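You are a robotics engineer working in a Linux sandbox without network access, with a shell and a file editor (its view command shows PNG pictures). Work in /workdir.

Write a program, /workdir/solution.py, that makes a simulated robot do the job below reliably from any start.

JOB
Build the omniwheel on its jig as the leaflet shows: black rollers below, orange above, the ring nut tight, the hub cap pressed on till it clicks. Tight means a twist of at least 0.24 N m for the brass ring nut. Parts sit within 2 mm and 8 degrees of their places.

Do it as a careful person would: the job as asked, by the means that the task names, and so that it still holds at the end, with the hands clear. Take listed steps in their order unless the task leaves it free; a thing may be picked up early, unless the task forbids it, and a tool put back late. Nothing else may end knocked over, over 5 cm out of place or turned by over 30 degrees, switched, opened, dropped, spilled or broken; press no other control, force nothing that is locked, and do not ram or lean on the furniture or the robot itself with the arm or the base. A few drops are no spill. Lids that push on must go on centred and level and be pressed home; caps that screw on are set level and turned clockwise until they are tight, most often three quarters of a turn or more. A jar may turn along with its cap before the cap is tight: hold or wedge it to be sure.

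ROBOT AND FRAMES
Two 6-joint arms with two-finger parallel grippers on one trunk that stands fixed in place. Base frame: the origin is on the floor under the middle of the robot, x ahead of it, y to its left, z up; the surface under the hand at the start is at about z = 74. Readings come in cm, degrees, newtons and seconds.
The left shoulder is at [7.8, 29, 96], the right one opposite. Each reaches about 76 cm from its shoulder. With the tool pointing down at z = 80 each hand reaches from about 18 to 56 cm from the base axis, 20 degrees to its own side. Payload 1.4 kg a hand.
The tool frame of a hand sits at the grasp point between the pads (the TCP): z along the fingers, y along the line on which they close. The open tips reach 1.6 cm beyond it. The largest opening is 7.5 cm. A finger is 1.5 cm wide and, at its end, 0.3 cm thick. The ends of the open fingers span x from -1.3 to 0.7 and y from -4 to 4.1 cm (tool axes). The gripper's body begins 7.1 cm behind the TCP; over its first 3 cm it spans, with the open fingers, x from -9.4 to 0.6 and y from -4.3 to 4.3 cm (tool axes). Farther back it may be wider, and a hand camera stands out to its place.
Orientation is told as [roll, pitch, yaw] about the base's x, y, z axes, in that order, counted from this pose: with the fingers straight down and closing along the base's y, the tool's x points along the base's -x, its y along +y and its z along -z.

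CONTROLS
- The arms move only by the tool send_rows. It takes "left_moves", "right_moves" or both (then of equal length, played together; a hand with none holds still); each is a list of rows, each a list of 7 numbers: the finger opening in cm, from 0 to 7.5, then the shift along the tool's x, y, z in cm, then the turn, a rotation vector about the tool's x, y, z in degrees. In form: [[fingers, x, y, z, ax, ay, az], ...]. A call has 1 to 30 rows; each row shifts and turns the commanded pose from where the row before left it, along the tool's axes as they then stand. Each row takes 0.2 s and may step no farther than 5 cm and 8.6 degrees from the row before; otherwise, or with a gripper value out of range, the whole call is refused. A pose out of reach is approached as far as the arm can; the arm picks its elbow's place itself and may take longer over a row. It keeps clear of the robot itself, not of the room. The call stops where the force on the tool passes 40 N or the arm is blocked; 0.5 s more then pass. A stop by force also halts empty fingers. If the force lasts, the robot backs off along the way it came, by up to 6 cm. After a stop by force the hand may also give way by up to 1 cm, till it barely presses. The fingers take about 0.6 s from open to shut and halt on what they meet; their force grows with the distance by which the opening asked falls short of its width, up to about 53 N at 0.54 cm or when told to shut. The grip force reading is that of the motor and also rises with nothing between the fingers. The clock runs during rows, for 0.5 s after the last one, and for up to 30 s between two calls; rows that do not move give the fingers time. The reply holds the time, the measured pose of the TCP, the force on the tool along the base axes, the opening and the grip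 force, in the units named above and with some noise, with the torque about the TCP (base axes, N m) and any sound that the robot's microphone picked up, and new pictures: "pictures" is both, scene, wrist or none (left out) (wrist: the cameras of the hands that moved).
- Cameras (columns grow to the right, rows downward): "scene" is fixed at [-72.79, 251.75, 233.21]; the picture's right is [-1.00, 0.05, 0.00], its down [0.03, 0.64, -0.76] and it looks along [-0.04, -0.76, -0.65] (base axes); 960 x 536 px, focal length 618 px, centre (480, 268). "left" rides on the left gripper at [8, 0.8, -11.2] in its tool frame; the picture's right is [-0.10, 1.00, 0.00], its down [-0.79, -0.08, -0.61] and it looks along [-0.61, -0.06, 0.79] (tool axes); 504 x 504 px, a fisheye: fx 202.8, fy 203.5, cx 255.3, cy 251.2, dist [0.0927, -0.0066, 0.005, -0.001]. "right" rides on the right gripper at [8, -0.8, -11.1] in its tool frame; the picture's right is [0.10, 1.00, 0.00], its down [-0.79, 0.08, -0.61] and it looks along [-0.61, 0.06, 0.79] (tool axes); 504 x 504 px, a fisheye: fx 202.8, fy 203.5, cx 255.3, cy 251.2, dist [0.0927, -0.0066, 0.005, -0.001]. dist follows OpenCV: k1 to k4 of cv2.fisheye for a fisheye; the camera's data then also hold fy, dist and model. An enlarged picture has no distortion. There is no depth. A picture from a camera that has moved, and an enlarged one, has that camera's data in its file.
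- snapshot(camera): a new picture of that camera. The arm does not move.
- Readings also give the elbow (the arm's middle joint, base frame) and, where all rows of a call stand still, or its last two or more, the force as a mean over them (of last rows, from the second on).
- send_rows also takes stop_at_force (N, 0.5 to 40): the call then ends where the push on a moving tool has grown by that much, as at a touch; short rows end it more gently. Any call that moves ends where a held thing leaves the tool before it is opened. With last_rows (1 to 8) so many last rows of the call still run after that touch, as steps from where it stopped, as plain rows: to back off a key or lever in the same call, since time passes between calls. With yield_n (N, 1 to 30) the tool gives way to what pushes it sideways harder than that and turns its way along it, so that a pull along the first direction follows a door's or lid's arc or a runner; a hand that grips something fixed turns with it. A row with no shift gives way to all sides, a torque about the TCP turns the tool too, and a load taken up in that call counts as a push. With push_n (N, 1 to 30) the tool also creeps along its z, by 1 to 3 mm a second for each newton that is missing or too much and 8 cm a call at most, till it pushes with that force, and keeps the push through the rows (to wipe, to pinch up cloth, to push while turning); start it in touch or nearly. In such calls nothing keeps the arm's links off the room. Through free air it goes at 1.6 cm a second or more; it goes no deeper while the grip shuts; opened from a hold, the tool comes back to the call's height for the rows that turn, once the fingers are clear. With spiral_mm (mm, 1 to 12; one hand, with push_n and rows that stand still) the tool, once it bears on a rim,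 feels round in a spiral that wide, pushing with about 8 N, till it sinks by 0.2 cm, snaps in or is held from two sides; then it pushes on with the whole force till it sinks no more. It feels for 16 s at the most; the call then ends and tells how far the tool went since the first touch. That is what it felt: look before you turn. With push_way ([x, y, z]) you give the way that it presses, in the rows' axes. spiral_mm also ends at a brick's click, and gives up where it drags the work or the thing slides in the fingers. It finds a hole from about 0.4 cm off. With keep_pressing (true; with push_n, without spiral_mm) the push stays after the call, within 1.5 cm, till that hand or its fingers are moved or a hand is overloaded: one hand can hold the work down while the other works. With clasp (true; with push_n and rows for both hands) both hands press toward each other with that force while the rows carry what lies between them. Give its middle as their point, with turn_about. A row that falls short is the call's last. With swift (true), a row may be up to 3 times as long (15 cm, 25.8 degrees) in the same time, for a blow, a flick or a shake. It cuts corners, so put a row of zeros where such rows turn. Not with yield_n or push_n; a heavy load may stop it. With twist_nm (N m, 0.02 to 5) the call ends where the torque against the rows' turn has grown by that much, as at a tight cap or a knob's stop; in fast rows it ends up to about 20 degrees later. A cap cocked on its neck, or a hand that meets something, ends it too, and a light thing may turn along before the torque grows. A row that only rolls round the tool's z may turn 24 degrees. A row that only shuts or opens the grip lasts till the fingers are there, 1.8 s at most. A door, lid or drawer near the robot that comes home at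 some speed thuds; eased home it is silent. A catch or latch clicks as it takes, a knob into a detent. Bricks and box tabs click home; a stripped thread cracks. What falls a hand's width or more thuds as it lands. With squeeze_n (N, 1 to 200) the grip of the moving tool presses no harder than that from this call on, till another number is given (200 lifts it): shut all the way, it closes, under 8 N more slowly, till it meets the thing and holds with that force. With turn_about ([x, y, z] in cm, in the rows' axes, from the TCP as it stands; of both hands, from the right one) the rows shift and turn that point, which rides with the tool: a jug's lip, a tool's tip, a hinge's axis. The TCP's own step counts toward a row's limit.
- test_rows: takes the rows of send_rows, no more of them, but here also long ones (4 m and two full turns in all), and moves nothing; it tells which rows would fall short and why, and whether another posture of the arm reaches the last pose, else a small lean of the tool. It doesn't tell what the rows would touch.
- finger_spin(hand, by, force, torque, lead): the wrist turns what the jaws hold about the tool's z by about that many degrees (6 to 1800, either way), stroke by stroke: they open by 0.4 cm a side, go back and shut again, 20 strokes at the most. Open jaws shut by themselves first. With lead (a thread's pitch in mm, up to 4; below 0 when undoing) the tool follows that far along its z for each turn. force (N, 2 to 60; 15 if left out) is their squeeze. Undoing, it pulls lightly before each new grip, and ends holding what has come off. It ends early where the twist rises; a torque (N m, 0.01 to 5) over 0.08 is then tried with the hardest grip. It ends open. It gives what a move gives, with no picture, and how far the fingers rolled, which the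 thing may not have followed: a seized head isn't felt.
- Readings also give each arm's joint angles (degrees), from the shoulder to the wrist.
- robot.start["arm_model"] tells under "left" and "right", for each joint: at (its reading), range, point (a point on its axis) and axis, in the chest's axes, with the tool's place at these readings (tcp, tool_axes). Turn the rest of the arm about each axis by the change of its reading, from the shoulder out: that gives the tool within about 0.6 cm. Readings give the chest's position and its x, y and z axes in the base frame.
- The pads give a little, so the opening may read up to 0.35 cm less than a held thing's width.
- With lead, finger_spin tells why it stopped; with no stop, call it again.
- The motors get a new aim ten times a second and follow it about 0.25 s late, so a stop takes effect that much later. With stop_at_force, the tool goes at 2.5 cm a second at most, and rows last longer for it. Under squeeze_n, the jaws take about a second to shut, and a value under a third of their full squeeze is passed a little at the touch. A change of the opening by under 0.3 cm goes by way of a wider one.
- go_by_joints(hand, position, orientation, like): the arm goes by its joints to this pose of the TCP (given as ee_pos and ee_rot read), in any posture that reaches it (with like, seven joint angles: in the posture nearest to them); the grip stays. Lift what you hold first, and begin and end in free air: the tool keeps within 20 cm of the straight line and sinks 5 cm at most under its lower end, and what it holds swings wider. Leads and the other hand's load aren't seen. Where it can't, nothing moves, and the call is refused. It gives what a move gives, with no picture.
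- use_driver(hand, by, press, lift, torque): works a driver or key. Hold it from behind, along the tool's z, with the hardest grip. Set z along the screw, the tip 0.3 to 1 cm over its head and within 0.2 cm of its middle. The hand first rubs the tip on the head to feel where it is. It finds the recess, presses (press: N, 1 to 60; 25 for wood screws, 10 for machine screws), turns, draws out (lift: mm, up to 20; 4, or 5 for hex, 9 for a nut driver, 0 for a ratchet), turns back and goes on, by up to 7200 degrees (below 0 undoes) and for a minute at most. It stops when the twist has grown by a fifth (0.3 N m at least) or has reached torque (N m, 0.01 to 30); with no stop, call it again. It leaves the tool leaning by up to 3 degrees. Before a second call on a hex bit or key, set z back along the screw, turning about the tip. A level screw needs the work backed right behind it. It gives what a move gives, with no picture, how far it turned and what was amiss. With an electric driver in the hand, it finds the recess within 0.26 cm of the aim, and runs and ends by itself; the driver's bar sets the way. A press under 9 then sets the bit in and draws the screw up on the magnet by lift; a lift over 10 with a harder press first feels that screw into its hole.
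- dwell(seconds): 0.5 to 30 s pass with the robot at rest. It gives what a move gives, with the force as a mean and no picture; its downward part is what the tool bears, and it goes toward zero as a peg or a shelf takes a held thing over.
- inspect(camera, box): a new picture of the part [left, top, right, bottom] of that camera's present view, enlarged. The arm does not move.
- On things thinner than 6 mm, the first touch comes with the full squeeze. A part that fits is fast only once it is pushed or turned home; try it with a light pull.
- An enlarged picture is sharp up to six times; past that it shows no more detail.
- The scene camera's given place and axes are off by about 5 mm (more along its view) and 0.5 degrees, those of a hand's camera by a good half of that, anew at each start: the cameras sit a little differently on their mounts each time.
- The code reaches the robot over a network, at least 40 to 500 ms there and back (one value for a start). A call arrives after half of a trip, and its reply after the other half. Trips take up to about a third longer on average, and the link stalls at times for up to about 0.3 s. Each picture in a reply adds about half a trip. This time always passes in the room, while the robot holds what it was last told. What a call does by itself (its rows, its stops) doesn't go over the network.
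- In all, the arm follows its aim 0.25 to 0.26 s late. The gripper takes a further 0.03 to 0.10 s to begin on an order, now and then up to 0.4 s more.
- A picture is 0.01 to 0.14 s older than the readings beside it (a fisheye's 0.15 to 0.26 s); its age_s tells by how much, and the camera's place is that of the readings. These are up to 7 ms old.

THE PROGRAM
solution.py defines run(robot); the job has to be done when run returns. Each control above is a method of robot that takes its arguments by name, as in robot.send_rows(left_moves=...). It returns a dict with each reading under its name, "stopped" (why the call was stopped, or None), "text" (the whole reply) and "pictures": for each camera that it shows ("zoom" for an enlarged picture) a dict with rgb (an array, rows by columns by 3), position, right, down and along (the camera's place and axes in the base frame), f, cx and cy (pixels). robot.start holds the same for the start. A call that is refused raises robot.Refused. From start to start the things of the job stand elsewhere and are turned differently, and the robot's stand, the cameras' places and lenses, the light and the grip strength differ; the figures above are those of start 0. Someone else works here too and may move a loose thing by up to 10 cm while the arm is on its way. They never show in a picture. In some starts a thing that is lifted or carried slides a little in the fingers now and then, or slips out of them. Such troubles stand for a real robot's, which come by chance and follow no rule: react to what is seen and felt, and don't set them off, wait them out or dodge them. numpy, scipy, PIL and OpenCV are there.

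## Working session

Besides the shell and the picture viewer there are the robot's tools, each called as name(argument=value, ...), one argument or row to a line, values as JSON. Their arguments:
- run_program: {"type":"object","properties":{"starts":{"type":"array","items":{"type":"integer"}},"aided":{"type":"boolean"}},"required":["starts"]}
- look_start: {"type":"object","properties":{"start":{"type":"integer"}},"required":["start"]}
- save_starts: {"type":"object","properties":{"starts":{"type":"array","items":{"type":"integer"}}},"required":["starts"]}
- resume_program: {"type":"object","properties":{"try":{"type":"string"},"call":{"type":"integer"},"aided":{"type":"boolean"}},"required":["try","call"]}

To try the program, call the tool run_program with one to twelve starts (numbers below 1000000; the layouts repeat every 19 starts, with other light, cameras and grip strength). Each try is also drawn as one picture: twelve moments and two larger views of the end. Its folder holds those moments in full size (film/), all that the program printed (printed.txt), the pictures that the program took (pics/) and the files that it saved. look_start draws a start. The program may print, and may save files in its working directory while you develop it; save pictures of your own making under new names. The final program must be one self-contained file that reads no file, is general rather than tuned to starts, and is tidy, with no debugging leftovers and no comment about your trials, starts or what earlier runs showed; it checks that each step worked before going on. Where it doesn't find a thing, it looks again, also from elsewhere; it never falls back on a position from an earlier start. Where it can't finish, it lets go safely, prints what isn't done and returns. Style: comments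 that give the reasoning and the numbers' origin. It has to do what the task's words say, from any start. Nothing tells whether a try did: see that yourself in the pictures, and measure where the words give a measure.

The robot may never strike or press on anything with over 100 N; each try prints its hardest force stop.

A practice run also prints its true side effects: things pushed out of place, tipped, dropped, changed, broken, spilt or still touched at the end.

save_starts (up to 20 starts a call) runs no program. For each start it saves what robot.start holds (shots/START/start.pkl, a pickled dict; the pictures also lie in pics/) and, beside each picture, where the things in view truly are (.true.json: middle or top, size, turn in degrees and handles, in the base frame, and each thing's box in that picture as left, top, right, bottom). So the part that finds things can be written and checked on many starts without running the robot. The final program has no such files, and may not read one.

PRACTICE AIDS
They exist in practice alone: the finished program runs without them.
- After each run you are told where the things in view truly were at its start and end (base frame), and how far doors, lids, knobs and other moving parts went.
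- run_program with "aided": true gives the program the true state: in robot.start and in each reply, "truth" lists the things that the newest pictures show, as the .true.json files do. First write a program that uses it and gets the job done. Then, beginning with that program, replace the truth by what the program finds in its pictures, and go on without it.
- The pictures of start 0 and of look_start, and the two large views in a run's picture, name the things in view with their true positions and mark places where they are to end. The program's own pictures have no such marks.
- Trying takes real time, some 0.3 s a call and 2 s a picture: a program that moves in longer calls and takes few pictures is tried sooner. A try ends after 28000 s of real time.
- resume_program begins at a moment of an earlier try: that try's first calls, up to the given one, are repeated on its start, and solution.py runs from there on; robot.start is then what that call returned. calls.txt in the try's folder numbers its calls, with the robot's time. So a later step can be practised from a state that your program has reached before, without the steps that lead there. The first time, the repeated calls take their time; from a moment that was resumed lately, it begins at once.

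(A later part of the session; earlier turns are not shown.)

```bash
cd /workdir && cat src/e_colours.py src/g_cell.py
```

```text
# ---------------------------------------------------------------- colours, and the table seen from above

TABLE_TINT = np.array([0.76, 1.0, 0.88])    # the green mat's colour, where the white disc is neutral
GRID_STEP = 0.5
GRID_X, GRID_Y = np.arange(10, 92, GRID_STEP), np.arange(-62, 62, GRID_STEP)
GRID = np.stack(np.meshgrid(GRID_X, GRID_Y, [TABLE_Z], indexing="ij"), -1)[:, :, 0]
# The told reach of 76 cm from a shoulder, and 3 cm more for the fingertips and a part's own size.
WITHIN_REACH = (np.hypot(GRID[..., 0] - 6, np.abs(GRID[..., 1]) - 30) < 79) & (np.abs(GRID[..., 1]) < 59)
LEVELS = np.arange(0.9, 10, 1.0)            # heights over the table at which the pictures are laid together


def blurred(image, pixels):
    return cv2.GaussianBlur(image.astype(np.float32), (0, 0), pixels)


def mat_colour(view):
    """The mat's colour in a wide picture. It stands for the light and the camera's colour cast."""
    pixels = view.pixels(GRID[24:130:2, 36:-36:2]).reshape(-1, 2)      # the middle of the table
    column, row = pixels[view.shows(pixels)].astype(int).T
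    colours = view.smooth[row, column]
    return np.median(colours[(colours[:, 1] > 1.08 * colours[:, 0]) & (colours[:, 1] > 50)], axis=0)


def colour_masks(view, mat):
    """Where the picture has each of the parts' colours. The limits lie halfway between their measured values."""
    hue, saturation, value = cv2.split(cv2.cvtColor(np.float32(view.smooth / mat * TABLE_TINT), cv2.COLOR_RGB2HSV))
    hue = wrapped(hue - 150) + 150
    green = (np.abs(hue - 150) < 22) & (saturation > 0.15) & (value > 0.4)
    # Brightness counts against that of the mat round about, which takes out shadows and the lens's dark rim.
    light = (cv2.blur(value * green, (71, 71)) + 0.01) / (cv2.blur(np.float32(green), (71, 71)) + 0.01)
    # In an enlarged picture that mat lies in the part's own shadow, which would make a black part seem lighter.
    black_up_close = (view.fisheye is None) & (value < 0.58)
    value = value / light
    plain = ~green & (saturation < 0.3)
    vivid = saturation > 0.42
    return {"green": green,
            "plain": plain,
            "black": plain & ((value < 0.58) | black_up_close),
            "dark": plain & (value < 0.85),
            "steel": plain & (value > 0.58),
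            "grey": plain & (value > 0.58) & ((value < 1.15) | (saturation > 0.045)),
            "white": plain & (value > 1.1) & (saturation < 0.075),
            "red": vivid & (hue < 10),
            "orange": vivid & (hue >= 10) & (hue < 32),
            "brass": vivid & (hue >= 32) & (hue < 70),
            "blue": vivid & (np.abs(hue - 219) < 20)}


def outlines_of(camera, bodies, brush=7):
    """A mask of the convex outlines of the bodies' solids, drawn with a brush so many pixels wide."""
    mask = np.zeros(camera.size[::-1], np.uint8)
    for shape, pose in bodies:
        for solid in shape.solids:
            pixels = camera.pixels(apply(pose @ solid.frame, solid.edges[:, :3]))
            if camera.shows(pixels).any():
                cv2.fillConvexPoly(mask, cv2.convexHull(np.int32(pixels)), 1)
    return cv2.dilate(mask, np.ones((brush, brush), np.uint8)) > 0


def open_sight(camera):
    """The part of a wide picture that is neither the hand itself nor the lens's rim."""
    mask = np.zeros(camera.size[::-1], np.uint8)
    cv2.circle(mask, tuple(int(v) for v in camera.size // 2), int(camera.size[0] * 0.478), 1, -1)
    return (mask > 0) & ~outlines_of(camera, camera.hand)


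def from_above(view, masks, height):
    """The masks as they fall on the plane at this height over the table."""
    pixels = np.float32(view.pixels(GRID + [0, 0, height]))
    return [cv2.remap(np.float32(mask), pixels, None, cv2.INTER_LINEAR) for mask in masks]


def ring_mean(image, inner, outer):
    """The mean over a ring round each place of a picture from above."""
    steps = np.arange(-int(outer / GRID_STEP), int(outer / GRID_STEP) + 1) * GRID_STEP
    radius = np.hypot(*np.meshgrid(steps, steps))
    ring = np.float32((radius >= inner) & (radius <= outer))
    return cv2.filter2D(image, -1, ring / ring.sum())


class Glance:
    """A wide picture, sorted into colours."""

    def __init__(self, view):
        self.view, self.mat, self.sight = view, mat_colour(view), open_sight(view)
        self.masks = colour_masks(view, self.mat)


def likely_places(glances, colour, look, floors=(0,), region=WITHIN_REACH, known=()):
    """Where a thing of this colour and look may stand, the likeliest first. The known bodies don't count.

    Laid together on a plane at the right height, the pictures agree on a patch of its colour.
    """
    masks = [(glance.view, glance.masks[colour], glance.sight & ~outlines_of(glance.view, known, 3)) for glance in glances]
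    scores = []
    for floor in floors:
        score = 1.0
        for height, inner, outer in look.spots:
            hits, seen = np.sum([from_above(view, [mask & sight, sight], floor + height) for view, mask, sight in masks], axis=0)
            share = hits / (seen + 0.5)
            score = np.minimum(score, ring_mean(share, 0, inner) - ring_mean(share, outer, outer + 1))
        scores.append(blurred(score, 0.7))
    score = np.max(scores, axis=0)
    size = 2 * round(0.75 * look.spots[0][2] / GRID_STEP) + 1
    # The limit is low, since a wrong lead only costs a closer look.
    top = (score == cv2.dilate(score, np.ones((size, size), np.uint8))) & (score > 0.15) & region
    places = GRID[top] + np.outer(np.array(floors)[np.argmax(scores, axis=0)[top]], [0, 0, 1])
    return places[np.argsort(-score[top])]


# ---------------------------------------------------------------- the work cell: getting about and finding things

def tool_turn(heading, pitch, lean=0.0, spin=0.0):
    """The tool pointing down, then tipped forward by pitch along the heading and sideways by lean."""
    return rz(heading) @ ry(-pitch) @ rx(lean) @ rz(spin) @ DOWN


def heading_to(arm, point):
    return np.degrees(np.arctan2(point[1] - arm.base[1], point[0] - arm.base[0]))


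def with_camera_at(arm, eye, turn):
    return shift(*eye) @ turn @ shift(*-arm.mount[:3, 3])


def looking_at(arm, point, distance, pitch, lean=0.0):
    """A tool pose whose camera has the point at this distance, in the part of its view clear of the fingers."""
    turn = tool_turn(heading_to(arm, point), pitch, lean)
    return with_camera_at(arm, point - distance * (turn @ ry(-10))[:3, 2], turn)


def screened(eyes, point, bodies):
    """How much of a small thing at this point the bodies hide from each eye."""
    rim = point + np.c_[polar(1, range(0, 360, 60)), np.zeros(6)]
    sight = rim + unit(eyes[..., None, None, :] - rim) * np.arange(1.5, 14, 0.5)[:, None, None]
    return (clearance(sight, bodies) < 0.1).any(-2).mean(-1)


def raised(pose, height):
    return shift(z=height) @ pose


def most_like(poses, pose):
    """That one of the poses which is turned most nearly like this one."""
    return poses[np.argmax((poses[:, :3, :3] * pose[:3, :3]).sum((1, 2)))]


def grid_cells(points):
    cells = np.round((points[..., :2] - GRID[0, 0, :2]) / GRID_STEP).astype(int)
    return tuple(np.moveaxis(np.clip(cells, 0, np.array(GRID.shape[:2]) - 1), -1, 0))


def widened(heights, margin):
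    size = 2 * round(margin / GRID_STEP) + 1
    return cv2.dilate(heights, cv2.getStructuringElement(cv2.MORPH_ELLIPSE, (size, size)))


# Camera x, y, z, pitch and heading from which the left hand sees its half of the table from all sides; the right one mirrors them.
SURVEY = [(34, 14, 104, 22, -25), (27, 12, 102, 5, -35), (30, 34, 104, 8, 10), (46, 36, 98, 36, 8), (44, 16, 98, 38, -18)]
HEADROOM = 1.2          # more than the moving arm sags below its path
GOOD_SUPPORT = 0.42     # a picture bears out 0.5 to 0.8 of a right fit's edges, and about 0.3 by chance
# Standard deviations of a pose, along and about x, y, z. The untrained arm's cover the told errors of the readings;
# the trained arm's are what its error model leaves over.
UNTRAINED_ARM = np.array([2, 2, 2, 5, 5, 10])
TRAINED_ARM = np.array([0.15, 0.15, 0.12, 0.4, 0.4, 0.4])
ON_THE_TABLE = np.array([1, 1, 0.12, 0.5, 0.5, 10])
ON_SOMETHING = np.array([1, 1, 0.8, 10, 10, 10])


def coloured(arm, views, kind, pose, others):
    """The share of this kind's colour where the pictures would show it at this pose."""
    pixels = np.concatenate([colour_masks(view, arm.mat)[kind.colour][own_pixels(view, kind.shape, pose, others)] for view in views])
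    return pixels.sum() / max(pixels.size, 30)


class Thing:
    def __init__(self, kind, fit):
        self.kind, self.pose, self.covariance = kind, fit.pose, fit.covariance
        self.seat = None        # the number of its seat, once it is fitted
        self.setbacks, self.tried_grips, self.laid_ready, self.doubted = 0, [], False, False

    @property
    def body(self):
        return self.kind.shape, self.pose

    @property
    def middle(self):
        return apply(self.pose, self.kind.shape.middle)

    @property
    def look(self):
        ups = (self.pose @ self.kind.turns)[:, 2, :3]
        return max(self.kind.looks, key=lambda look: (ups @ look.poses[0, 2, :3]).max())

    @property
    def lean(self):
        """The turn by which it is off level."""
        ups = (self.pose @ self.kind.turns @ inv(self.look.poses[0]))[:, :3, 2]
        return np.degrees(np.cross([0, 0, 1], ups[ups[:, 2].argmax()]))

    @property
    def place(self):
        """The point on which it stands."""
        return self.middle - apply(rz(yaw_of(self.pose @ inv(self.look.poses[0]))) @ self.look.poses[0], self.kind.shape.middle)

    @property
    def table_height(self):
        """Far out, the arm finds the table up to 4 mm higher than it is."""
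        return np.clip(self.place[2], TABLE_Z, TABLE_Z + 0.4)


class Cell:
    """The two arms and what is known of the table. One arm works at a time; the other waits at its side."""

    def __init__(self, robot):
        self.arms = [Arm(robot, "left"), Arm(robot, "right")]
        self.working = None
        self.things = []
        self.held, self.in_hand, self.grip = None, None, None
        self.clutter = np.full(GRID.shape[:2], 10.0)    # heights of everything that has no model

    @property
    def jig(self):
        return self.things[0]

    def every(self, kind):
        return [thing for thing in self.things if thing.kind is kind]

    def wheel(self):
        return [thing for thing in self.things if thing.seat is not None]

    def loose(self):
        return [thing for thing in self.things if thing.kind.grips and thing.seat is None]

    def bodies(self, *left_out):
        return [thing.body for thing in self.things if thing is not self.held and thing not in left_out]

    def nearer_arm(self, point):
        return min(self.arms, key=lambda arm: norm(point - arm.base) - 4 * (arm is self.working))

    # ---- getting about

    def roof(self, *left_out):
        """The height over the table above which the hand is free, with 1.5 cm to spare at the sides."""
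        heights = self.clutter.copy()
        for shape, pose in self.bodies(*left_out):
            points = apply(pose, shape.edges[:, :3])
            np.maximum.at(heights, grid_cells(points), points[:, 2] - TABLE_Z)
        return widened(heights, 1.5)

    def lift_needed(self, arm, tools):
        skin = [finger_skin(arm.gap), finger_skin(max(arm.opening, arm.gap)), PALM_SKIN]
        if self.held:
            skin.append(apply(self.in_hand, self.held.kind.shape.edges[::5, :3]))
        points = placed(np.asarray(tools), np.vstack(skin))
        return np.maximum((self.roof()[grid_cells(points)] + TABLE_Z + HEADROOM - points[..., 2]).max(-1), 0)

    def _route(self, arm, goal, descent, detour):
        """Straight up till the hand is free, across by the joints, and straight down."""
        start = arm.pose
        rise, fall = np.maximum(self.lift_needed(arm, [start, goal]), [0, descent]) + detour
        first, last = arm.joints_for(raised(start, rise)), arm.joints_for(raised(goal, fall))
        way = [arm.true_frames(joints)[-1] for joints in np.linspace(first, last, int(np.abs(last - first).max() / 2) + 2)]
        lifts = np.pad(self.lift_needed(arm, way), 1)
        lifts = np.minimum(np.maximum.accumulate(lifts)[2:], np.maximum.accumulate(lifts[::-1])[:1:-1])
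        legs = [[arm.joints_for(raised(tool, lift)) for tool, lift in zip(way, lifts)] + [last]]
        if rise > 0:
            legs.insert(0, arm.line(start, raised(start, rise)))
        if fall > 0:
            legs.append(arm.line(raised(goal, fall), goal))
        return legs

    def check_held(self, arm):
        """The pads give by 0.35 cm at most, so a gap well under that means that the part is gone."""
        if self.held and arm.gap < self.grip.width - 0.6:
            raise Slipped()

    def move(self, arm, goal, descent=0.0):
        """Where something unseen stops the arm, it tries again higher up."""
        for detour in (0, 4, 8):
            reply = arm.follow(*self._route(arm, goal, descent, detour), stride=2.2 if self.held else 4)
            self.check_held(arm)
            if not reply["stopped"]:
                if arm.adrift:
                    arm.anchor()
                return
        raise Unfinished("the %s arm's way is blocked" % arm.name)

    def park(self, arm):
        """Beside its own shoulder, the hand is clear of the work and of the other arm."""
        self.move(arm, shift(22, 42 * arm.side, 98) @ tool_turn(35 * arm.side, 10))

    def travel(self, arm, goal, descent=0.0):
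        """Makes this arm the working one and takes it to the goal, the last cm of descent straight down."""
        if arm is not self.working:
            self.park(self.arms[arm is self.arms[0]])
            self.working = arm
            arm.anchor()
        self.move(arm, goal, descent)

    # ---- looking

    def viewpoint(self, arm, point, distance, lean=None, screens=()):
        """A pose within reach and clear of everything, from which the point is seen near, from well above and past the screens."""
        choices = np.array(list(product(distance + np.arange(0, 25, 3), range(-30, 66, 5), (0, -25, 25) if lean is None else [lean])))
        tools = np.array([looking_at(arm, point, *choice) for choice in choices])
        cramped = np.maximum(5 - arm.room(arm.joints_for(tools)).min(1), 0) + self.lift_needed(arm, tools)
        cramped += np.maximum(2.5 - arm.beam_gap(tools), 0)
        costs = np.abs(choices - [0, 15, 0]) @ [1, 0.3, 0.2] + 20 * cramped + 40 * screened((tools @ arm.mount)[:, :3, 3], point, screens)
        tool = tools[np.argmin(costs)]
        return raised(tool, self.lift_needed(arm, tool))

    def look(self, arm, point, radius, within, lean=None, screens=()):
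        """An enlarged picture of this ball. The hand moves only if it has to, or if a lean is asked for."""
        if lean is not None or not arm.sees(point, radius, within) or screened(arm.camera.pose[:3, 3], point, screens) > 0.2:
            self.travel(arm, self.viewpoint(arm, point, min(0.8 * within, 28), lean, screens))
        return arm.zoom((point, radius))

    def fit_look(self, view, shape, look, place, others):
        fit = best_fit(view, shape, shift(*place) @ look.poses, ON_SOMETHING, 2.2, others)
        # One picture tells little of the distance; it is exact once the thing is known to lie on the table.
        level = rz(yaw_of(fit.pose @ inv(look.poses[0]))) @ look.poses[0]
        middle = apply(level, shape.middle)
        there = view.on_plane(view.pixels(apply(fit.pose, shape.middle)), TABLE_Z + middle[2])
        level = shift(*(there - middle)) @ level
        if clearance(apply(level, shape.edges[:, :3]), others).min() > -0.1:
            on_table = fit_pose(view, shape, level, ON_THE_TABLE, others)
            if on_table.support > 0.8 * fit.support:
                return on_table
        return fit

    def measure(self, view, kind, place, others):
        """The best fit of a thing of this kind, however it lies, within about 2 cm of the place."""
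        fits = {look: self.fit_look(view, kind.shape, look, place, others) for look in kind.looks}
        return fits[max(fits, key=lambda look: fits[look].support - look.rarity)]

    def refine(self, arm, view, thing):
        """Brings the thing's pose up to date from a new picture. False if it is no longer there."""
        kind, others = thing.kind, self.bodies(thing)
        fit = fit_pose(view, kind.shape, thing.pose, thing.covariance + np.diag(TRAINED_ARM ** 2), others, 0.3)
        if fit.support < GOOD_SUPPORT + 0.1:
            fresh = self.measure(view, kind, thing.place, others)
            if fresh.support > fit.support + 0.03:
                fit = fresh
        # The few edges of a small part may fit by chance, so its colour has to show too.
        there = fit.support > GOOD_SUPPORT - 0.04 and (kind.shape.radius > 3 or coloured(arm, [view], kind, fit.pose, others) > 0.35)
        if there:
            thing.pose, thing.covariance = fit.pose, fit.covariance
        return there

    # ---- the jig as the arms' common landmark

    def find_jig(self, arm, glance):
        """The first sight of the jig. Its pose, set level on the table, defines the frame in which both arms work."""
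        look = FIXED_JIG.looks[0]
        for place in likely_places([glance], FIXED_JIG.colour, look)[:3]:
            view = arm.zoom((place + [0, 0, 1], 10))
            eye = view.pose[:3, 3]
            poses = np.concatenate([shift(*(eye + (place - eye) * stretch)) @ look.poses for stretch in (1, 0.93, 1.07)])
            fit = best_of(fit_pose(view, JIG, start, UNTRAINED_ARM, reach=0.45) for start in slide_search(view, JIG, poses, 3))
            if fit.support > GOOD_SUPPORT:
                if not self.things:
                    level = shift(*fit.pose[:2, 3], TABLE_Z) @ rz(wrapped(yaw_of(fit.pose), 180))
                    self.things.append(Thing(FIXED_JIG, Fit(level, np.zeros((6, 6)))))
                known = self.jig.pose
                arm.learn(fit.pose @ rz(180 * (fit.pose[:3, 0] @ known[:3, 0] < 0)), known)
                return

    def sight_jig(self, arm):
        """Each sight of the jig from another posture tells more of the arm's errors."""
        jig = self.jig
        if arm.sees(jig.middle, 5, 55, clear=0.6):
            view = arm.zoom((jig.middle, 9))
            fit = best_fit(view, JIG, jig.pose[None], 0.3 * UNTRAINED_ARM, 1.5, self.bodies(jig))
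            if fit.support > GOOD_SUPPORT:
                arm.learn(fit.pose, jig.pose)

    # ---- finding the parts

    def glance_round(self, arm):
        """Wide pictures of this arm's half of the table. Their poses are corrected at the end by all that the arm has learnt."""
        taken = []
        for x, y, z, pitch, heading in SURVEY:
            self.travel(arm, with_camera_at(arm, (x, arm.side * y, z), tool_turn(arm.side * heading, pitch)))
            glance = arm.glance()
            taken.append((glance, arm.joints, arm.play))
            if arm.sightings:
                self.sight_jig(arm)
            else:
                self.find_jig(arm, glance)
        if not arm.sightings:
            raise Unfinished("the %s hand's camera can't find the jig" % arm.name)
        if len(arm.sightings) <= len(SURVEY):
            for lean in (-25, 25):
                self.travel(arm, self.viewpoint(arm, self.jig.middle, 22, lean))
                self.sight_jig(arm)
        for glance, joints, play in taken:
            glance.view.move(arm.true_frames(joints, play)[-1] @ arm.mount @ inv(glance.view.pose))
        return [glance for glance, _, _ in taken]

    def leads(self, glances, kind, spare):
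        """The likeliest looks and places of the missing things of this kind: on the table, or on the wheel."""
        faces = [apply(part.pose, part.kind.shape.edges[:, :3])[:, 2].max() for part in self.wheel() if part.kind.shape in (GREY, WHITE)]
        leads = []
        for look in [look for look in kind.looks if look.spots]:
            # A fallen part's patch of colour is less telling, so there all that is known is left out.
            known = self.bodies() if look.rarity else [thing.body for thing in self.every(kind)]
            places = list(likely_places(glances, kind.colour, look, look.floors, known=known)[:kind.count - len(self.every(kind)) + spare])
            if faces:
                floors = max(faces) - TABLE_Z + np.arange(0, 4.5 if kind.count == 1 else 0.5, 0.85)
                over_wheel = norm(GRID - self.jig.pose[:3, 3]) < DISC_RADIUS
                places += list(likely_places(glances, kind.colour, look, floors, over_wheel, known)[:1])
            leads += [(look, place) for place in places]
        return leads

    def mistaken(self, view, kind, place, others):
        """Under a colour cast, only their shapes tell the two pale discs apart. The grey one's is the white one's
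        upper layer and fits both; the white one's fits the grey disc worse by 0.15 or more."""
        if kind not in (GREY_DISC, WHITE_DISC):
            return False
        grey, white = (self.measure(view, disc, place, others).support for disc in (GREY_DISC, WHITE_DISC))
        return (kind is WHITE_DISC) != (white > grey - 0.06)

    def follow_up(self, kind, look, place):
        """Notes the thing if an enlarged picture shows it near this place. In doubt, the hand goes closer for another."""
        arm, others = self.arms[int(place[1] < 0)], self.bodies()
        for within, lean in ((42, None), (22, 15)):
            view = self.look(arm, place + apply(look.poses[0], kind.shape.middle), kind.shape.radius + 2, within, lean, others)
            fit = self.measure(view, kind, place, others)
            colour = coloured(arm, [view], kind, fit.pose, others)
            if colour < 0.25 or any(norm(fit.pose[:3, 3] - thing.pose[:3, 3]) < 1.4 for thing in self.every(kind)):
                return
            if fit.support < GOOD_SUPPORT - 0.12 or (fit.support > GOOD_SUPPORT + 0.06 and colour > 0.5):
                break
        if fit.support > GOOD_SUPPORT and colour > 0.42 and not self.mistaken(view, kind, place, others):
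            self.things.append(Thing(kind, fit))

    def identify(self, glances, kinds, spare=4):
        """Takes a closer look at the likeliest places for the things that are still missing."""
        leads = {kind: self.leads(glances, kind, spare) for kind in kinds if len(self.every(kind)) < kind.count}
        while any(leads.values()):
            batch = []
            for kind in leads:
                known = self.every(kind)
                fresh = [(look, place) for look, place in leads[kind] if all(norm((place - thing.middle)[:2]) > 1.4 for thing in known)]
                missing = kind.count - len(known)
                batch += [(kind, *lead) for lead in fresh[:missing]]
                leads[kind] = fresh[missing:] if missing else []
            side = self.working.side
            for lead in sorted(batch, key=lambda lead: lead[2][1] * side < 0):
                self.follow_up(*lead)

    def carve_clutter(self, glances):
        """A place is free where any picture shows the mat, or a known thing, through it."""
        free = np.zeros((len(LEVELS), *GRID.shape[:2]), bool)
        for glance in glances:
            known = (glance.masks["green"] | outlines_of(glance.view, self.bodies())) & glance.sight
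            free |= [from_above(glance.view, [known], level)[0] > 0.9 for level in LEVELS]
        free[:, GRID_X < 24] = True     # the mat ends there, in front of the robot
        # Each picture's error shaves a little off, about 1 cm in all.
        self.clutter = widened(np.r_[0, LEVELS[1:], 15][np.cumprod(~free, axis=0).sum(0)], 1.0)

    def survey(self):
        """Looks over the whole table with both hands' cameras for the things not yet found."""
        glances = []
        for arm in sorted(self.arms, key=lambda arm: arm is not self.working):
            # The dark fingers show well against the mat; if something else lies behind them, the hand moves on.
            for x in (21, 27, 33) if arm.mount is arm.told_mount else ():
                arm.opening = WIDEST
                self.travel(arm, shift(x, 22 * arm.side, 88) @ tool_turn(0, -22))
                if arm.find_mount():
                    break
            glances += self.glance_round(arm)
        self.identify(glances, SEARCH_ORDER)
        self.carve_clutter(glances)
        # A dark part on the jig is easily missed, and the wheel would bury it.
        if any(len(self.every(kind)) < kind.count for kind in LEAFLET):
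            self.search_near(SEARCH_ORDER, self.jig.middle)

    def search_near(self, kinds, point):
        """Looks round this point for the missing things of these kinds."""
        arm, glances = self.nearer_arm(point), []
        for lean in (-20, 20):
            self.travel(arm, self.viewpoint(arm, point, 27, lean, self.bodies()))
            glances.append(arm.glance())
        self.identify(glances, kinds, spare=2)
```

```bash
cd /workdir && cat src/i_job.py src/j_build.py
```

```text
# ---------------------------------------------------------------- taking parts and setting them down

SQUEEZE = 20        # ample for parts that weigh under 1 N
SLOWLY = 0.3        # cm a row: at this speed, meeting the table or the work is a light touch
IN_HAND = np.array([0.3, 0.04, 0.3, 3, 6, 2])       # how far a held part may be off its planned pose, in tool axes
ON_THE_WORK = np.array([0.3, 0.3, 0.3, 5, 5, 5])
READY_SPOT = np.array([36, 0, TABLE_Z])             # both hands can stand upright here and turn every way


class Handler(Cell):

    def lose(self, thing, near):
        """Forgets where the thing was and looks for it round this point."""
        self.things.remove(thing)
        known = len(self.things)
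        self.search_near([thing.kind], near)
        for found in self.things[known:]:
            found.tried_grips = thing.tried_grips[-1:]

    def confirm(self, thing):
        """Looks whether the thing is still in its place, and searches round about if it isn't."""
        arm = self.nearer_arm(thing.middle)
        there = self.refine(arm, self.look(arm, thing.middle, thing.kind.shape.radius + 2, 24, screens=self.bodies(thing)), thing)
        if not there:
            self.lose(thing, thing.middle)
        return there

    def pick_up(self, thing, pick):
        """False if the last look finds the thing moved, or if the fingers don't close on it as planned."""
        arm, planned = pick.arm, thing.pose
        arm.opening = pick.opening
        self.travel(arm, raised(pick.tool, HOVER), descent=1)
        thing.tried_grips.append(pick.grip)
        if not self.refine(arm, arm.zoom((thing.middle, thing.kind.shape.radius + 1.5)), thing):
            return False
        thing.pose = most_like(thing.pose @ thing.kind.turns, planned)
        moved = difference(planned, thing.pose)
        if norm(moved[:3]) > 1.1 or norm(moved[3:]) > 10:      # more than a sighting errs, so the planned clearances are void
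            return False
        tool = thing.pose @ inv(planned) @ pick.tool
        arm.settle(raised(tool, 1.7), 0.15)
        if arm.settle(tool, 0.1, SLOWLY) > 0.3:
            return False
        arm.set_fingers(0, squeeze_n=SQUEEZE)
        if not -0.4 < arm.gap - pick.grip.width < 0.25:         # the pads give by up to 0.35 cm
            arm.set_fingers(pick.opening)
            return False
        self.held, self.in_hand, self.grip = thing, inv(pick.grip.tool), pick.grip
        arm.burden = thing.kind.weight
        if norm(thing.lean) > 6:
            # It may be wedged. Set level, if the hand has room for that, it comes away without taking anything along.
            level = nudged(thing.pose, [0, 0, 0, *-thing.lean]) @ inv(thing.pose) @ tool
            if posture_costs(arm, level[None], 1.3)[0] < np.inf and palm_cost(self, level, self.bodies()) < 5:
                tool = level
            for height in (0.3, 1.3):
                arm.glide(raised(tool, height), SLOWLY, swing=3)
        return True

    def let_go(self, arm):
        arm.set_fingers(self.grip.width + (LET_GO if self.held.kind.shape is ROLLER else 1.4))
        self.held.pose, self.held.covariance = arm.pose @ self.in_hand, np.diag(ON_THE_WORK ** 2)
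        self.held, arm.burden = None, 0.0
        # Leaning fingers that rose straight up would hook the part, so they first draw back along their length.
        arm.glide(arm.pose @ shift(z=-1.3))

    def free_spots(self, thing):
        """A few places with room all round, near the spot that suits both hands best; the more upright, the better."""
        # One grip can give a fallen part a good quarter turn.
        righted = next(look for look in thing.kind.looks if tilt_of(thing.look.poses[0]) - tilt_of(look.poses[0]) < 100)
        ways = [(rz(yaw) @ look.poses[0], 45 * (look is not righted) + 10 * (abs(yaw) > 45))
                for look in dict.fromkeys([righted, thing.look]) for yaw in (-100, -40, 0, 40, 100)]
        size = norm(apply(thing.look.poses[0], thing.kind.shape.edges[:, :3])[:, :2]).max()
        room = GRID_STEP * cv2.distanceTransform(np.uint8(self.roof(thing) < 0.1), cv2.DIST_L2, 5) + 1.5 - size
        costs = 0.25 * norm(GRID - READY_SPOT) + 1.5 * np.maximum(4 - room, 0)
        # Not in a tight spot, at the table's near edge, or where it would hinder the work on the jig.
        costs[(room < 1.2) | (GRID[..., 0] < 27 + size) | (norm(GRID - self.jig.pose[:3, 3]) < 10 + size)] = 99
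        seats, seat_costs = [], []
        for _ in range(6):
            spot = GRID.reshape(-1, 3)[costs.argmin()]
            seats += [shift(*spot) @ pose for pose, _ in ways]
            seat_costs += [costs.min() + cost for _, cost in ways]
            costs[norm(GRID - spot) < 8] = 99
        return Target(seats, seat_costs, HOVER, (0.0, 1.0))

    def set_down(self, arm, place):
        thing = self.held
        self.travel(arm, raised(place.tool, place.drop + 1.2), descent=1)
        arm.glide(raised(place.tool, place.drop - 0.1), SLOWLY)
        self.check_held(arm)
        self.let_go(arm)
        thing.pose, thing.laid_ready, thing.tried_grips = place.pose, True, []

    def put_away(self, arm):
        """Lays the held part on a free spot: level, or as it hangs if it has turned too far in the fingers for that."""
        spots = self.free_spots(self.held)
        _, place = best_place(self, arm, self.held, Grip(inv(self.in_hand), self.grip.width), spots, ANY_COST)
        if place is None:
            spot = spots.seats[0][:3, 3]
            tool = shift(*spot) @ tool_turn(heading_to(arm, spot), 20)
            place = Place(tool, self.lift_needed(arm, tool) - HEADROOM + 0.3, 0, spots.seats[0])
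        self.set_down(arm, place)

    def draw_near(self, thing):
        """Presses lightly on a part that is beyond the grip's reach and draws it toward the shoulder."""
        reach = reach_over(self, thing)
        if reach is None:
            return False
        (arm, tool, beyond), planned = reach, thing.middle
        arm.opening = 0
        self.travel(arm, raised(tool, 1.2), descent=1)
        self.refine(arm, arm.zoom((thing.middle, thing.kind.shape.radius + 1.5)), thing)
        if norm(thing.middle - planned) > 1:
            return True
        tool, inward = shift(*(thing.middle - planned)) @ tool, unit((arm.base - planned) * [1, 1, 0])
        stroke = 4 * inward
        if thing.kind.shape is ROLLER:
            # Across its axis it rolls, at half the finger's speed; the stroke ends before the tip is over its crest.
            axis = thing.pose[:3, 0]
            across = 2 * max(beyond - 0.3, 0)
            stroke = across * inward + (4 - across) * (axis @ inward) * axis
        arm.settle(raised(tool, 0.4), 0.15)
        arm.glide(tool, press=2)
        arm.glide(shift(*stroke) @ tool, stride=0.4, press=2)
        arm.glide(raised(arm.pose, 1.5))
        thing.pose, thing.covariance = shift(*stroke / 2) @ thing.pose, np.diag(ON_THE_TABLE ** 2)
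        return True

    def move_aside(self, thing, depth=0):
        """Lays the thing on a free spot, or takes a step toward that. False if nothing can be done."""
        distance = norm((thing.middle - self.nearer_arm(thing.middle).base)[:2])
        # Near the end of the reach only the fingertips get at a part, and each grip that fails pushes it farther off.
        if thing.tried_grips and distance > 60 and self.draw_near(thing):
            thing.tried_grips = []
            return True
        spots = self.free_spots(thing)
        plan = make_plan(self, thing, spots, ANY_COST)
        if plan:
            if self.pick_up(thing, plan[0]):
                self.set_down(self.working, plan[1])
            return True
        blocker = in_the_way(self, thing, spots) if depth < 2 else None
        if blocker and (not self.confirm(blocker) or self.move_aside(blocker, depth + 1)):
            return True
        return distance > 45 and self.draw_near(thing)


# ---------------------------------------------------------------- building the wheel

WORK_SUPPORT = 0.3      # the wheel has many edges between parts of like colour, and more in the hand's shadow
# Standard deviations of poses: the arm's remaining error, the hub's play in its socket, and a part's in its seat.
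WORK_AT_REST = np.array([0.3, 0.3, 0.2, 1, 1, 3])
PLAY_IN_JIG = np.array([0.15, 0.15, 0.1, 1.5, 1.5, 3])
PLAY_IN_SEAT = np.array([0.06, 0.06, 0.03, 0.5, 0.5, 1.5])
# The torque reading holds up to about 0.2 N m of the joints' friction, so this much leaves the 0.24 N m a good margin.
TIGHT = 0.55


def in_axes_of(pose, spread):
    axes = np.kron(np.eye(2), pose[:3, :3])
    return axes * spread ** 2 @ axes.T


def turned_about(point, angle, pose):
    return shift(*point) @ rz(angle) @ shift(*-point) @ pose


class Assembler(Handler):
    """Fitted parts are kept at their nominal poses. Each picture of the wheel tells how far the arm finds it off them."""

    def seats_of(self, kind):
        return self.every(kind.holder)[0].pose @ kind.seats

    def free_seats(self, kind):
        taken = [thing.seat for thing in self.every(kind)]
        costs = [np.inf if number in taken else 0 for number in range(kind.count)]
        return Target(self.seats_of(kind), costs, kind.entry + 1, kind.drops)

    # ---- seeing the work

    def sight_work(self, view, doubtful=None):
        """Moves the view to where it fits the jig and the wheel, and gives the motion from their nominal
        pose to the one at which the arm finds them. None if the picture doesn't show them, or the wheel is tipped."""
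        pivot, offset = raised(self.jig.pose, 4), np.eye(4)
        wheel = [part for part in self.wheel() if part is not doubtful]
        stages = [([self.jig, *wheel], WORK_AT_REST, [(0, 0.25), (0, 0.6)])]
        if wheel:
            stages.append((wheel, PLAY_IN_JIG, [(yaw, 0.3) for yaw in (-3.5, 0, 3.5)]))
        for parts, spread, starts in stages:
            group = Group([(part.kind.shape, inv(pivot) @ part.pose) for part in parts])
            others = self.bodies(*parts) + ([(self.held.kind.shape, inv(offset) @ self.held.pose)] if self.held else [])
            fit = best_of(fit_pose(view, group, pivot @ rz(yaw), spread, others, reach) for yaw, reach in starts)
            view.move(pivot @ inv(fit.pose))
            offset = offset @ fit.pose @ inv(pivot)
        return offset if fit.support > WORK_SUPPORT and tilt_of(offset) < 2.2 else None

    def sight_held(self, view, tool):
        """Finds how the part lies between the fingers, since it may have slid."""
        shape, spread = self.held.kind.shape, in_axes_of(tool, IN_HAND)
        starts = product((self.in_hand, inv(self.grip.tool)), (0.08, 0.2, 0.5))
        fit = best_of(fit_pose(view, shape, tool @ start, spread, self.bodies(), reach) for start, reach in starts)
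        if fit.support > GOOD_SUPPORT:
            self.in_hand = inv(tool) @ fit.pose
        return fit.support > GOOD_SUPPORT

    def line_up(self, arm, seat, seen_before=True):
        """From a picture of the held part and the work: the tool's pose that has the part in this seat,
        and how far over that the fingers must let go. None if the picture doesn't show them."""
        held, kind = self.held, self.held.kind
        self.check_held(arm)
        held.pose = arm.pose @ self.in_hand
        view = arm.zoom((held.middle, min(kind.shape.radius, 5) + 0.6), (self.every(kind.holder)[0].middle, 5.3))
        offset = self.sight_work(view)
        if offset is None:
            return None
        # Close to a far seat, the hub hides the part; then the last sight of it has to do.
        if not self.sight_held(view, inv(offset) @ arm.pose) and not seen_before:
            return None
        tool = most_like(self.seats_of(kind)[seat] @ kind.turns @ inv(self.in_hand), arm.pose)
        _, drop = place_cost(self, held, Grip(inv(self.in_hand), self.grip.width), tool, (kind.drops[0], kind.mouth), np.inf)
        return offset @ tool, drop

    def sits(self, arm, views, part):
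        """Whether the pictures show the part in its seat, and no better anywhere near it."""
        kind, others = part.kind, self.bodies(part)
        snug = fit_pose(views, kind.shape, part.pose, PLAY_IN_SEAT, others, 0.15)
        starts = [part.pose @ shift(0, aside, up) for aside, up in ((0, 0.2), (-0.3, 0.45), (0.3, 0.45))]
        loose = best_of(fit_pose(views, kind.shape, start, ON_THE_WORK, others, 0.25) for start in starts)
        off = difference(most_like(part.pose @ kind.turns, loose.pose), loose.pose)
        # The job allows 2 mm and 8 degrees.
        astray = (norm(off[:3]) > 0.2 or norm(off[3:]) > 7) and loose.support > snug.support + 0.06
        return snug.support > WORK_SUPPORT and not astray and (kind.count == 1 or coloured(arm, views, kind, part.pose, others) > 0.5)

    def inspect(self, arm, kind):
        """Looks from two sides, and in doubt from three more, whether the fitted parts of this kind sit.
        Those that don't are loose parts again, wherever they lie."""
        doubtful = [part for part in self.wheel() if part.kind is kind]
        middle = np.r_[self.jig.middle[:2], doubtful[0].middle[2]]
        for leans in ((-20, 20), (32, 5, -32)):
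            views = [self.look(arm, middle, 7, 25, lean) for lean in leans]
            offsets = {view: self.sight_work(view, doubtful[0] if kind.count == 1 else None) for view in views}
            clear = [view for view in views if offsets[view] is not None]
            doubtful = [part for part in doubtful if not (clear and self.sits(arm, clear, part))]
            if not doubtful:
                # The hub can turn by some degrees in its socket.
                for part in self.wheel():
                    part.pose = turned_about(self.jig.middle, yaw_of(offsets[clear[0]]), part.pose)
                return
            if len(leans) == 2:
                self.right_wheel(arm)
        for part in doubtful:
            part.seat, others = None, self.bodies(part)
            starts = [part.pose @ shift(0, aside, up) for aside in (-0.4, 0.4) for up in np.arange(0.4, kind.mouth + 0.3, 0.5)]
            fit = best_of(fit_pose(views, kind.shape, start, ON_SOMETHING, others, 0.4) for start in starts)
            part.pose, part.covariance = fit.pose, fit.covariance
            if fit.support < GOOD_SUPPORT:
                self.lose(part, middle)

    def right_wheel(self, arm):
        """If the hub has climbed onto the rim of its socket, which tips it by 9 degrees, takes the wheel by its top and sets it back."""
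        hub, wheel = self.every(WHEEL_HUB)[0], self.wheel()
        group, others = Group([(part.kind.shape, inv(hub.pose) @ part.pose) for part in wheel]), self.bodies(*wheel)
        starts = np.array([hub.pose] + [nudged(hub.pose, [0, 0, 0.3, *tilt, 0]) for tilt in polar(9, range(0, 360, 30))])
        view = self.look(arm, hub.middle, 7, 25)
        fit = best_fit(view, group, np.concatenate([starts @ rz(yaw) for yaw in (0, -8, 8, -16, 16)]), ON_THE_WORK, 1.0, others)
        if fit.support < WORK_SUPPORT or tilt_of(fit.pose) < 3:
            return
        headings = heading_to(arm, hub.middle) - yaw_of(fit.pose) + np.array([-30, 0, 30])
        grips = np.array([grip.tool for grip in pitched_grips((0, 0, STUD_TOP), headings, 1.3, 1.54)])
        seat = most_like(self.seats_of(WHEEL_HUB)[0] @ WHEEL_HUB.turns, fit.pose)
        costs = posture_costs(arm, fit.pose @ grips, HOVER) + posture_costs(arm, seat @ grips, 1)
        grip = grips[np.argmin(costs + [palm_cost(self, fit.pose @ grip, [(group, fit.pose)]) for grip in grips])]
        arm.opening = 4.6       # wide enough for the nut, if that is on already
        self.travel(arm, raised(fit.pose @ grip, 2), descent=1)
        fit = fit_pose(arm.zoom((hub.middle, 7)), group, fit.pose, fit.covariance + np.diag(TRAINED_ARM ** 2), others, 0.3)
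        arm.settle(fit.pose @ grip, 0.12)
        arm.set_fingers(0, squeeze_n=SQUEEZE)
        arm.burden = sum(part.kind.weight for part in wheel)
        arm.settle(raised(seat @ grip, SOCKET_DEPTH + 0.2), 0.1, SLOWLY)
        arm.glide(seat @ grip, SLOWLY)
        arm.burden = 0.0
        arm.glide(seat @ grip, SLOWLY)
        arm.set_fingers(4.6)
        for part, (_, on_hub) in zip(wheel, group.bodies):
            part.pose = seat @ on_hub

    # ---- fitting a part

    def lower(self, arm, goal, drop):
        """Down by stages. The arm is soft, so a part that is caught only holds it back, with about 3 N for each cm.
        A part on the wheel's axis is then turned to and fro, which lets it find its way."""
        kind = self.held.kind
        for height in [*np.arange(kind.mouth - 0.8, drop + 0.4, -1.3), drop]:
            stage = raised(goal, height)
            arm.glide(stage, SLOWLY)
            if arm.pose[2, 3] > stage[2, 3] + 0.35 and kind.count == 1:
                axis = (stage @ self.in_hand)[:3, 3]
                arm.follow(*[[arm.joints_for(turned_about(axis, angle, stage))] for angle in (2, 4, 1, -2, -4, -1, 3, -3, 0)])
            self.check_held(arm)
            if arm.pose[2, 3] > stage[2, 3] + 0.35:
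                return False
        return True

    def height_in_seat(self, arm, seat):
        """How far a picture shows the held part over its seat; infinite unless it is right in line with it."""
        sight = self.line_up(arm, seat)
        if sight is None:
            return np.inf
        seated = sight[0] @ self.in_hand
        off = difference(seated, arm.pose @ self.in_hand)
        leeway = [0.3, 0.19] if self.held.kind.shape is ROLLER else 0.16       # the fit's play and the picture's error
        return off[2] if norm(off[:2] @ rz(yaw_of(seated))[:2, :2] / leeway) < 1 and norm(off[3:]) < 5 else np.inf

    def press_cap(self, arm):
        """Presses harder step by step till the cap clicks, which takes about 11 N.
        Should the click go unheard, the cap has to be seen in its seat after the hardest press."""
        joints = arm.joints
        for force in (4, 8, 12, 15, 18):
            reply = arm.follow([joints], press=force, stride=1, squeeze_n=2 * SQUEEZE)
            clicked = any(sound in str(reply.get("heard")) for sound in ("snap", "click"))
            if clicked or reply["stopped"]:
                break
        arm.follow([joints], press=1.5, stride=1)
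        return clicked or (not reply["stopped"] and self.height_in_seat(arm, 0) < 0.1)

    def insert(self, arm, place):
        """Steers the held part over its seat by sight and lowers it; where it catches, lifts it and tries again."""
        kind = self.held.kind
        for height in (1, 4):
            self.travel(arm, raised(place.tool, kind.entry + height), descent=1)
            sight = self.line_up(arm, place.seat, seen_before=False)
            if sight:
                break
        else:
            return False
        if kind.entry > kind.mouth:
            arm.settle(raised(sight[0], kind.entry + 0.4), 0.15)
        # Seen end on, a roller's place along its axis may be off by as much as its pocket allows, so later tries vary that.
        for along in (0, 0, -0.1, 0.1, -0.17, 0.17):
            arm.settle(raised(sight[0], kind.mouth + 0.3), 0.12)
            goal, drop = sight = self.line_up(arm, place.seat) or sight
            goal = goal @ shift(*along * (kind.shape is ROLLER) * self.in_hand[:3, 0])
            # A part that has slid far in the fingers leaves them no room, or asks for a pose that the arm can't take.
            if drop is None or arm.settle(raised(goal, kind.mouth + 0.3)) > 0.5:
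                break
            if self.lower(arm, goal, drop) and self.height_in_seat(arm, place.seat) < drop + 0.3:
                if kind is not HUB_CAP or self.press_cap(arm):
                    return True
        return False

    # ---- the nut

    def sight_nut(self, arm, nut):
        """The nut's place as the arm finds it, and its height over its seat. None if it isn't on the stud."""
        view = arm.zoom((nut.middle - [0, 0, 1.5], 5.5))
        offset = self.sight_work(view)
        starts = [raised(nut.pose, -sunk) for sunk in (-0.15, 0.15)]
        fit = best_of(fit_pose(view, NUT, start, [0.1, 0.1, 0.3, 3, 3, 1], self.bodies(nut), 0.3) for start in starts)
        if offset is None or fit.support < WORK_SUPPORT + 0.05:
            return None, None
        nut.pose = fit.pose
        return (offset @ fit.pose)[:3, 3], fit.pose[2, 3] - self.seats_of(RING_NUT)[0, 2, 3]

    def holds_nut(self, arm, grip, floor):
        """Whether the fingers have the nut, and stay clear of the blue disc's top at this height.
        If the thread drew them down on that disc they would jam there, which feels like a tight nut."""
        return abs(arm.gap - grip.width) < 0.45 and apply(arm.pose, finger_skin(arm.gap))[:, 2].min() > floor + 0.25

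    def tighten(self, arm, stroke):
        """Turns on by 2 degrees at a time; a seated nut takes about 0.05 N m more with each step. True when it is tight."""
        reached = np.argmin(norm(stroke - arm.joints))
        for joints in stroke[reached + 2:reached + 50:2]:
            if arm.follow([joints], press=1.5)["stopped"]:
                break
            if arm.torque[2] >= TIGHT:
                return True
        return False

    def screw_down(self, nut):
        """Runs the nut down stroke by stroke with a light grip, and makes its last turn with the hardest. True when it is tight."""
        arm, grip, first, last = widest_stroke(self, nut)
        seat = self.seats_of(RING_NUT)[0]
        nut.pose = raised(seat, np.clip(nut.pose[2, 3] - seat[2, 3], 0, THREAD))
        arm.opening = grip.width + 1.3
        self.travel(arm, raised(shift(*nut.pose[:3, 3]) @ rz(first) @ grip.tool, 1.5), descent=1)
        turned = 0
        for _ in range(15 + int(9 * 360 / (first - last))):     # half again as many turns as the thread has
            place, height = self.sight_nut(arm, nut)
            # A nut that hasn't sunk in two and a half turns has missed the thread.
            if place is None or (turned > 900 and height > THREAD - 0.1):
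                return False
            # A stroke's postures, degree by degree.
            stroke = [arm.joints_for(shift(*place) @ rz(yaw) @ grip.tool) for yaw in np.arange(first, last, -1)]
            floor, low, tight = place[2] - height, height < 0.15, False
            arm.settle(shift(*place) @ rz(first) @ grip.tool, 0.12)
            arm.set_fingers(0, squeeze_n=55 if low else 12)
            # The arm may drift up or down by 3 mm while the fingers shut; a poor grip is taken anew.
            if self.holds_nut(arm, grip, floor):
                # A stop takes a quarter of a second to act, so the last turn is made slowly.
                stopped = arm.follow(stroke[::4], swing=4 if low else 8.2, press=1.5, twist_nm=0.2)["stopped"]
                turned += (first - last) * (not stopped)
                tight = low and stopped and self.tighten(arm, stroke)
                arm.follow([arm.joints])
                tight = tight and self.holds_nut(arm, grip, floor)
            arm.set_fingers(grip.width + 1.3)
            if tight:
                return True
            arm.follow(stroke[np.argmin(norm(stroke - arm.joints))::-4])
            if arm.adrift:
                arm.anchor()
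        raise Unfinished("the ring nut won't run home")

    # ---- the order of work

    def next_part(self, kind):
        """The loose thing to deal with now: first what would be buried under the wheel or lies on it, then the handiest part."""
        def in_the_works(thing):
            low = thing.middle[2] < TABLE_Z + 3.5
            return norm((thing.middle - self.jig.middle)[:2]) < 7.5 and (kind in (WHEEL_HUB, GREY_DISC) or not low)

        things = [thing for thing in self.loose() if thing.kind is kind or (in_the_works(thing) and thing.setbacks < 2)]
        return min(things, key=lambda thing: (thing.setbacks + len(thing.tried_grips) // (6 if in_the_works(thing) else 2),
                                              not in_the_works(thing), thing.kind is kind, not thing.laid_ready,
                                              norm(thing.middle - self.working.base)))

    def finish_off(self, thing, seat):
        """What is left to do once a part lies in its seat."""
        if thing.kind is not RING_NUT or self.screw_down(thing):
            thing.seat, thing.pose = seat, self.seats_of(thing.kind)[seat]
            self.inspect(self.working, thing.kind)
        else:
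            self.right_wheel(self.working)

    def work_on(self, kind):
        """One step toward having all parts of this kind in their seats."""
        thing = self.next_part(kind)
        if not self.confirm(thing):
            return
        plan = None
        if thing.kind is kind:
            target = self.free_seats(kind)
            gaps = norm(target.seats[:, :3, 3] - thing.pose[:3, 3]) + target.costs
            # A nut that has taken the thread must not be lifted: the wheel would come along.
            threaded = kind is RING_NUT and gaps.min() < THREAD - 0.2
            if threaded or (gaps.min() < kind.drops[0] + 0.35 and not thing.doubted):
                thing.doubted = True
                return self.finish_off(thing, gaps.argmin())
            plan = make_plan(self, thing, target, EASY_COST * (1 + thing.laid_ready))
        if plan is None:
            thing.setbacks += not self.move_aside(thing)
            if thing.setbacks > 3:
                raise Unfinished("neither hand can get at the " + thing.kind.name)
        elif self.pick_up(thing, plan[0]):
            if self.insert(self.working, plan[1]):
                self.let_go(self.working)
                self.finish_off(thing, plan[1].seat)
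            else:
                self.put_away(self.working)
                thing.tried_grips = [plan[0].grip] * 2
                if self.wheel():
                    self.inspect(self.working, max((part.kind for part in self.wheel()), key=LEAFLET.index))

    def missing(self):
        """The kinds that aren't yet all in their seats, in the leaflet's order."""
        return [kind for kind in LEAFLET if sum(part.kind is kind for part in self.wheel()) < kind.count]

    def build(self):
        """Works through the leaflet. A part takes one to three steps, so the limits leave room for many setbacks."""
        steps, searches = dict.fromkeys(LEAFLET, 0), 0
        while self.missing():
            kind = self.missing()[0]
            steps[kind] += 1
            if steps[kind] > 20 + 5 * kind.count:
                raise Unfinished("the %s won't go in" % kind.name)
            if not any(thing.kind is kind for thing in self.loose()):
                searches += 1
                if searches > 3:
                    raise Unfinished("a %s is nowhere to be seen" % kind.name)
                self.survey()
                continue
            searches = 0
            try:
                self.work_on(kind)
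            except Slipped:
                self.recover(kind)

    def recover(self, kind):
        """A part that slipped over a free seat is looked for there first; any other, round the place where it fell."""
        fallen = self.held
        self.let_go(self.working)
        target = self.free_seats(kind)
        gaps = norm(target.seats[:, :2, 3] - fallen.pose[:2, 3]) + target.costs
        if fallen.kind is kind and gaps.min() < 1:
            fallen.pose = raised(target.seats[gaps.argmin()], kind.drops[0])
        else:
            self.lose(fallen, np.r_[fallen.middle[:2], TABLE_Z])

    def clear_off(self):
        """Lays down what is still held and takes the hands away."""
        if self.held:
            with suppress(Slipped):
                self.put_away(self.working)
        self.held = None
        if self.working:
            self.park(self.working)


def run(robot):
    assembler = Assembler(robot)
    for stage in (assembler.build, assembler.clear_off):
        try:
            stage()
        except (Unfinished, robot.Refused) as trouble:
            print("Stopped:", trouble)
    if assembler.missing():
        print("Not fitted:", ", ".join(kind.name for kind in assembler.missing()))
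    else:
        print("The omniwheel is built: all parts sit, the ring nut is tight and the hub cap is on.")
```

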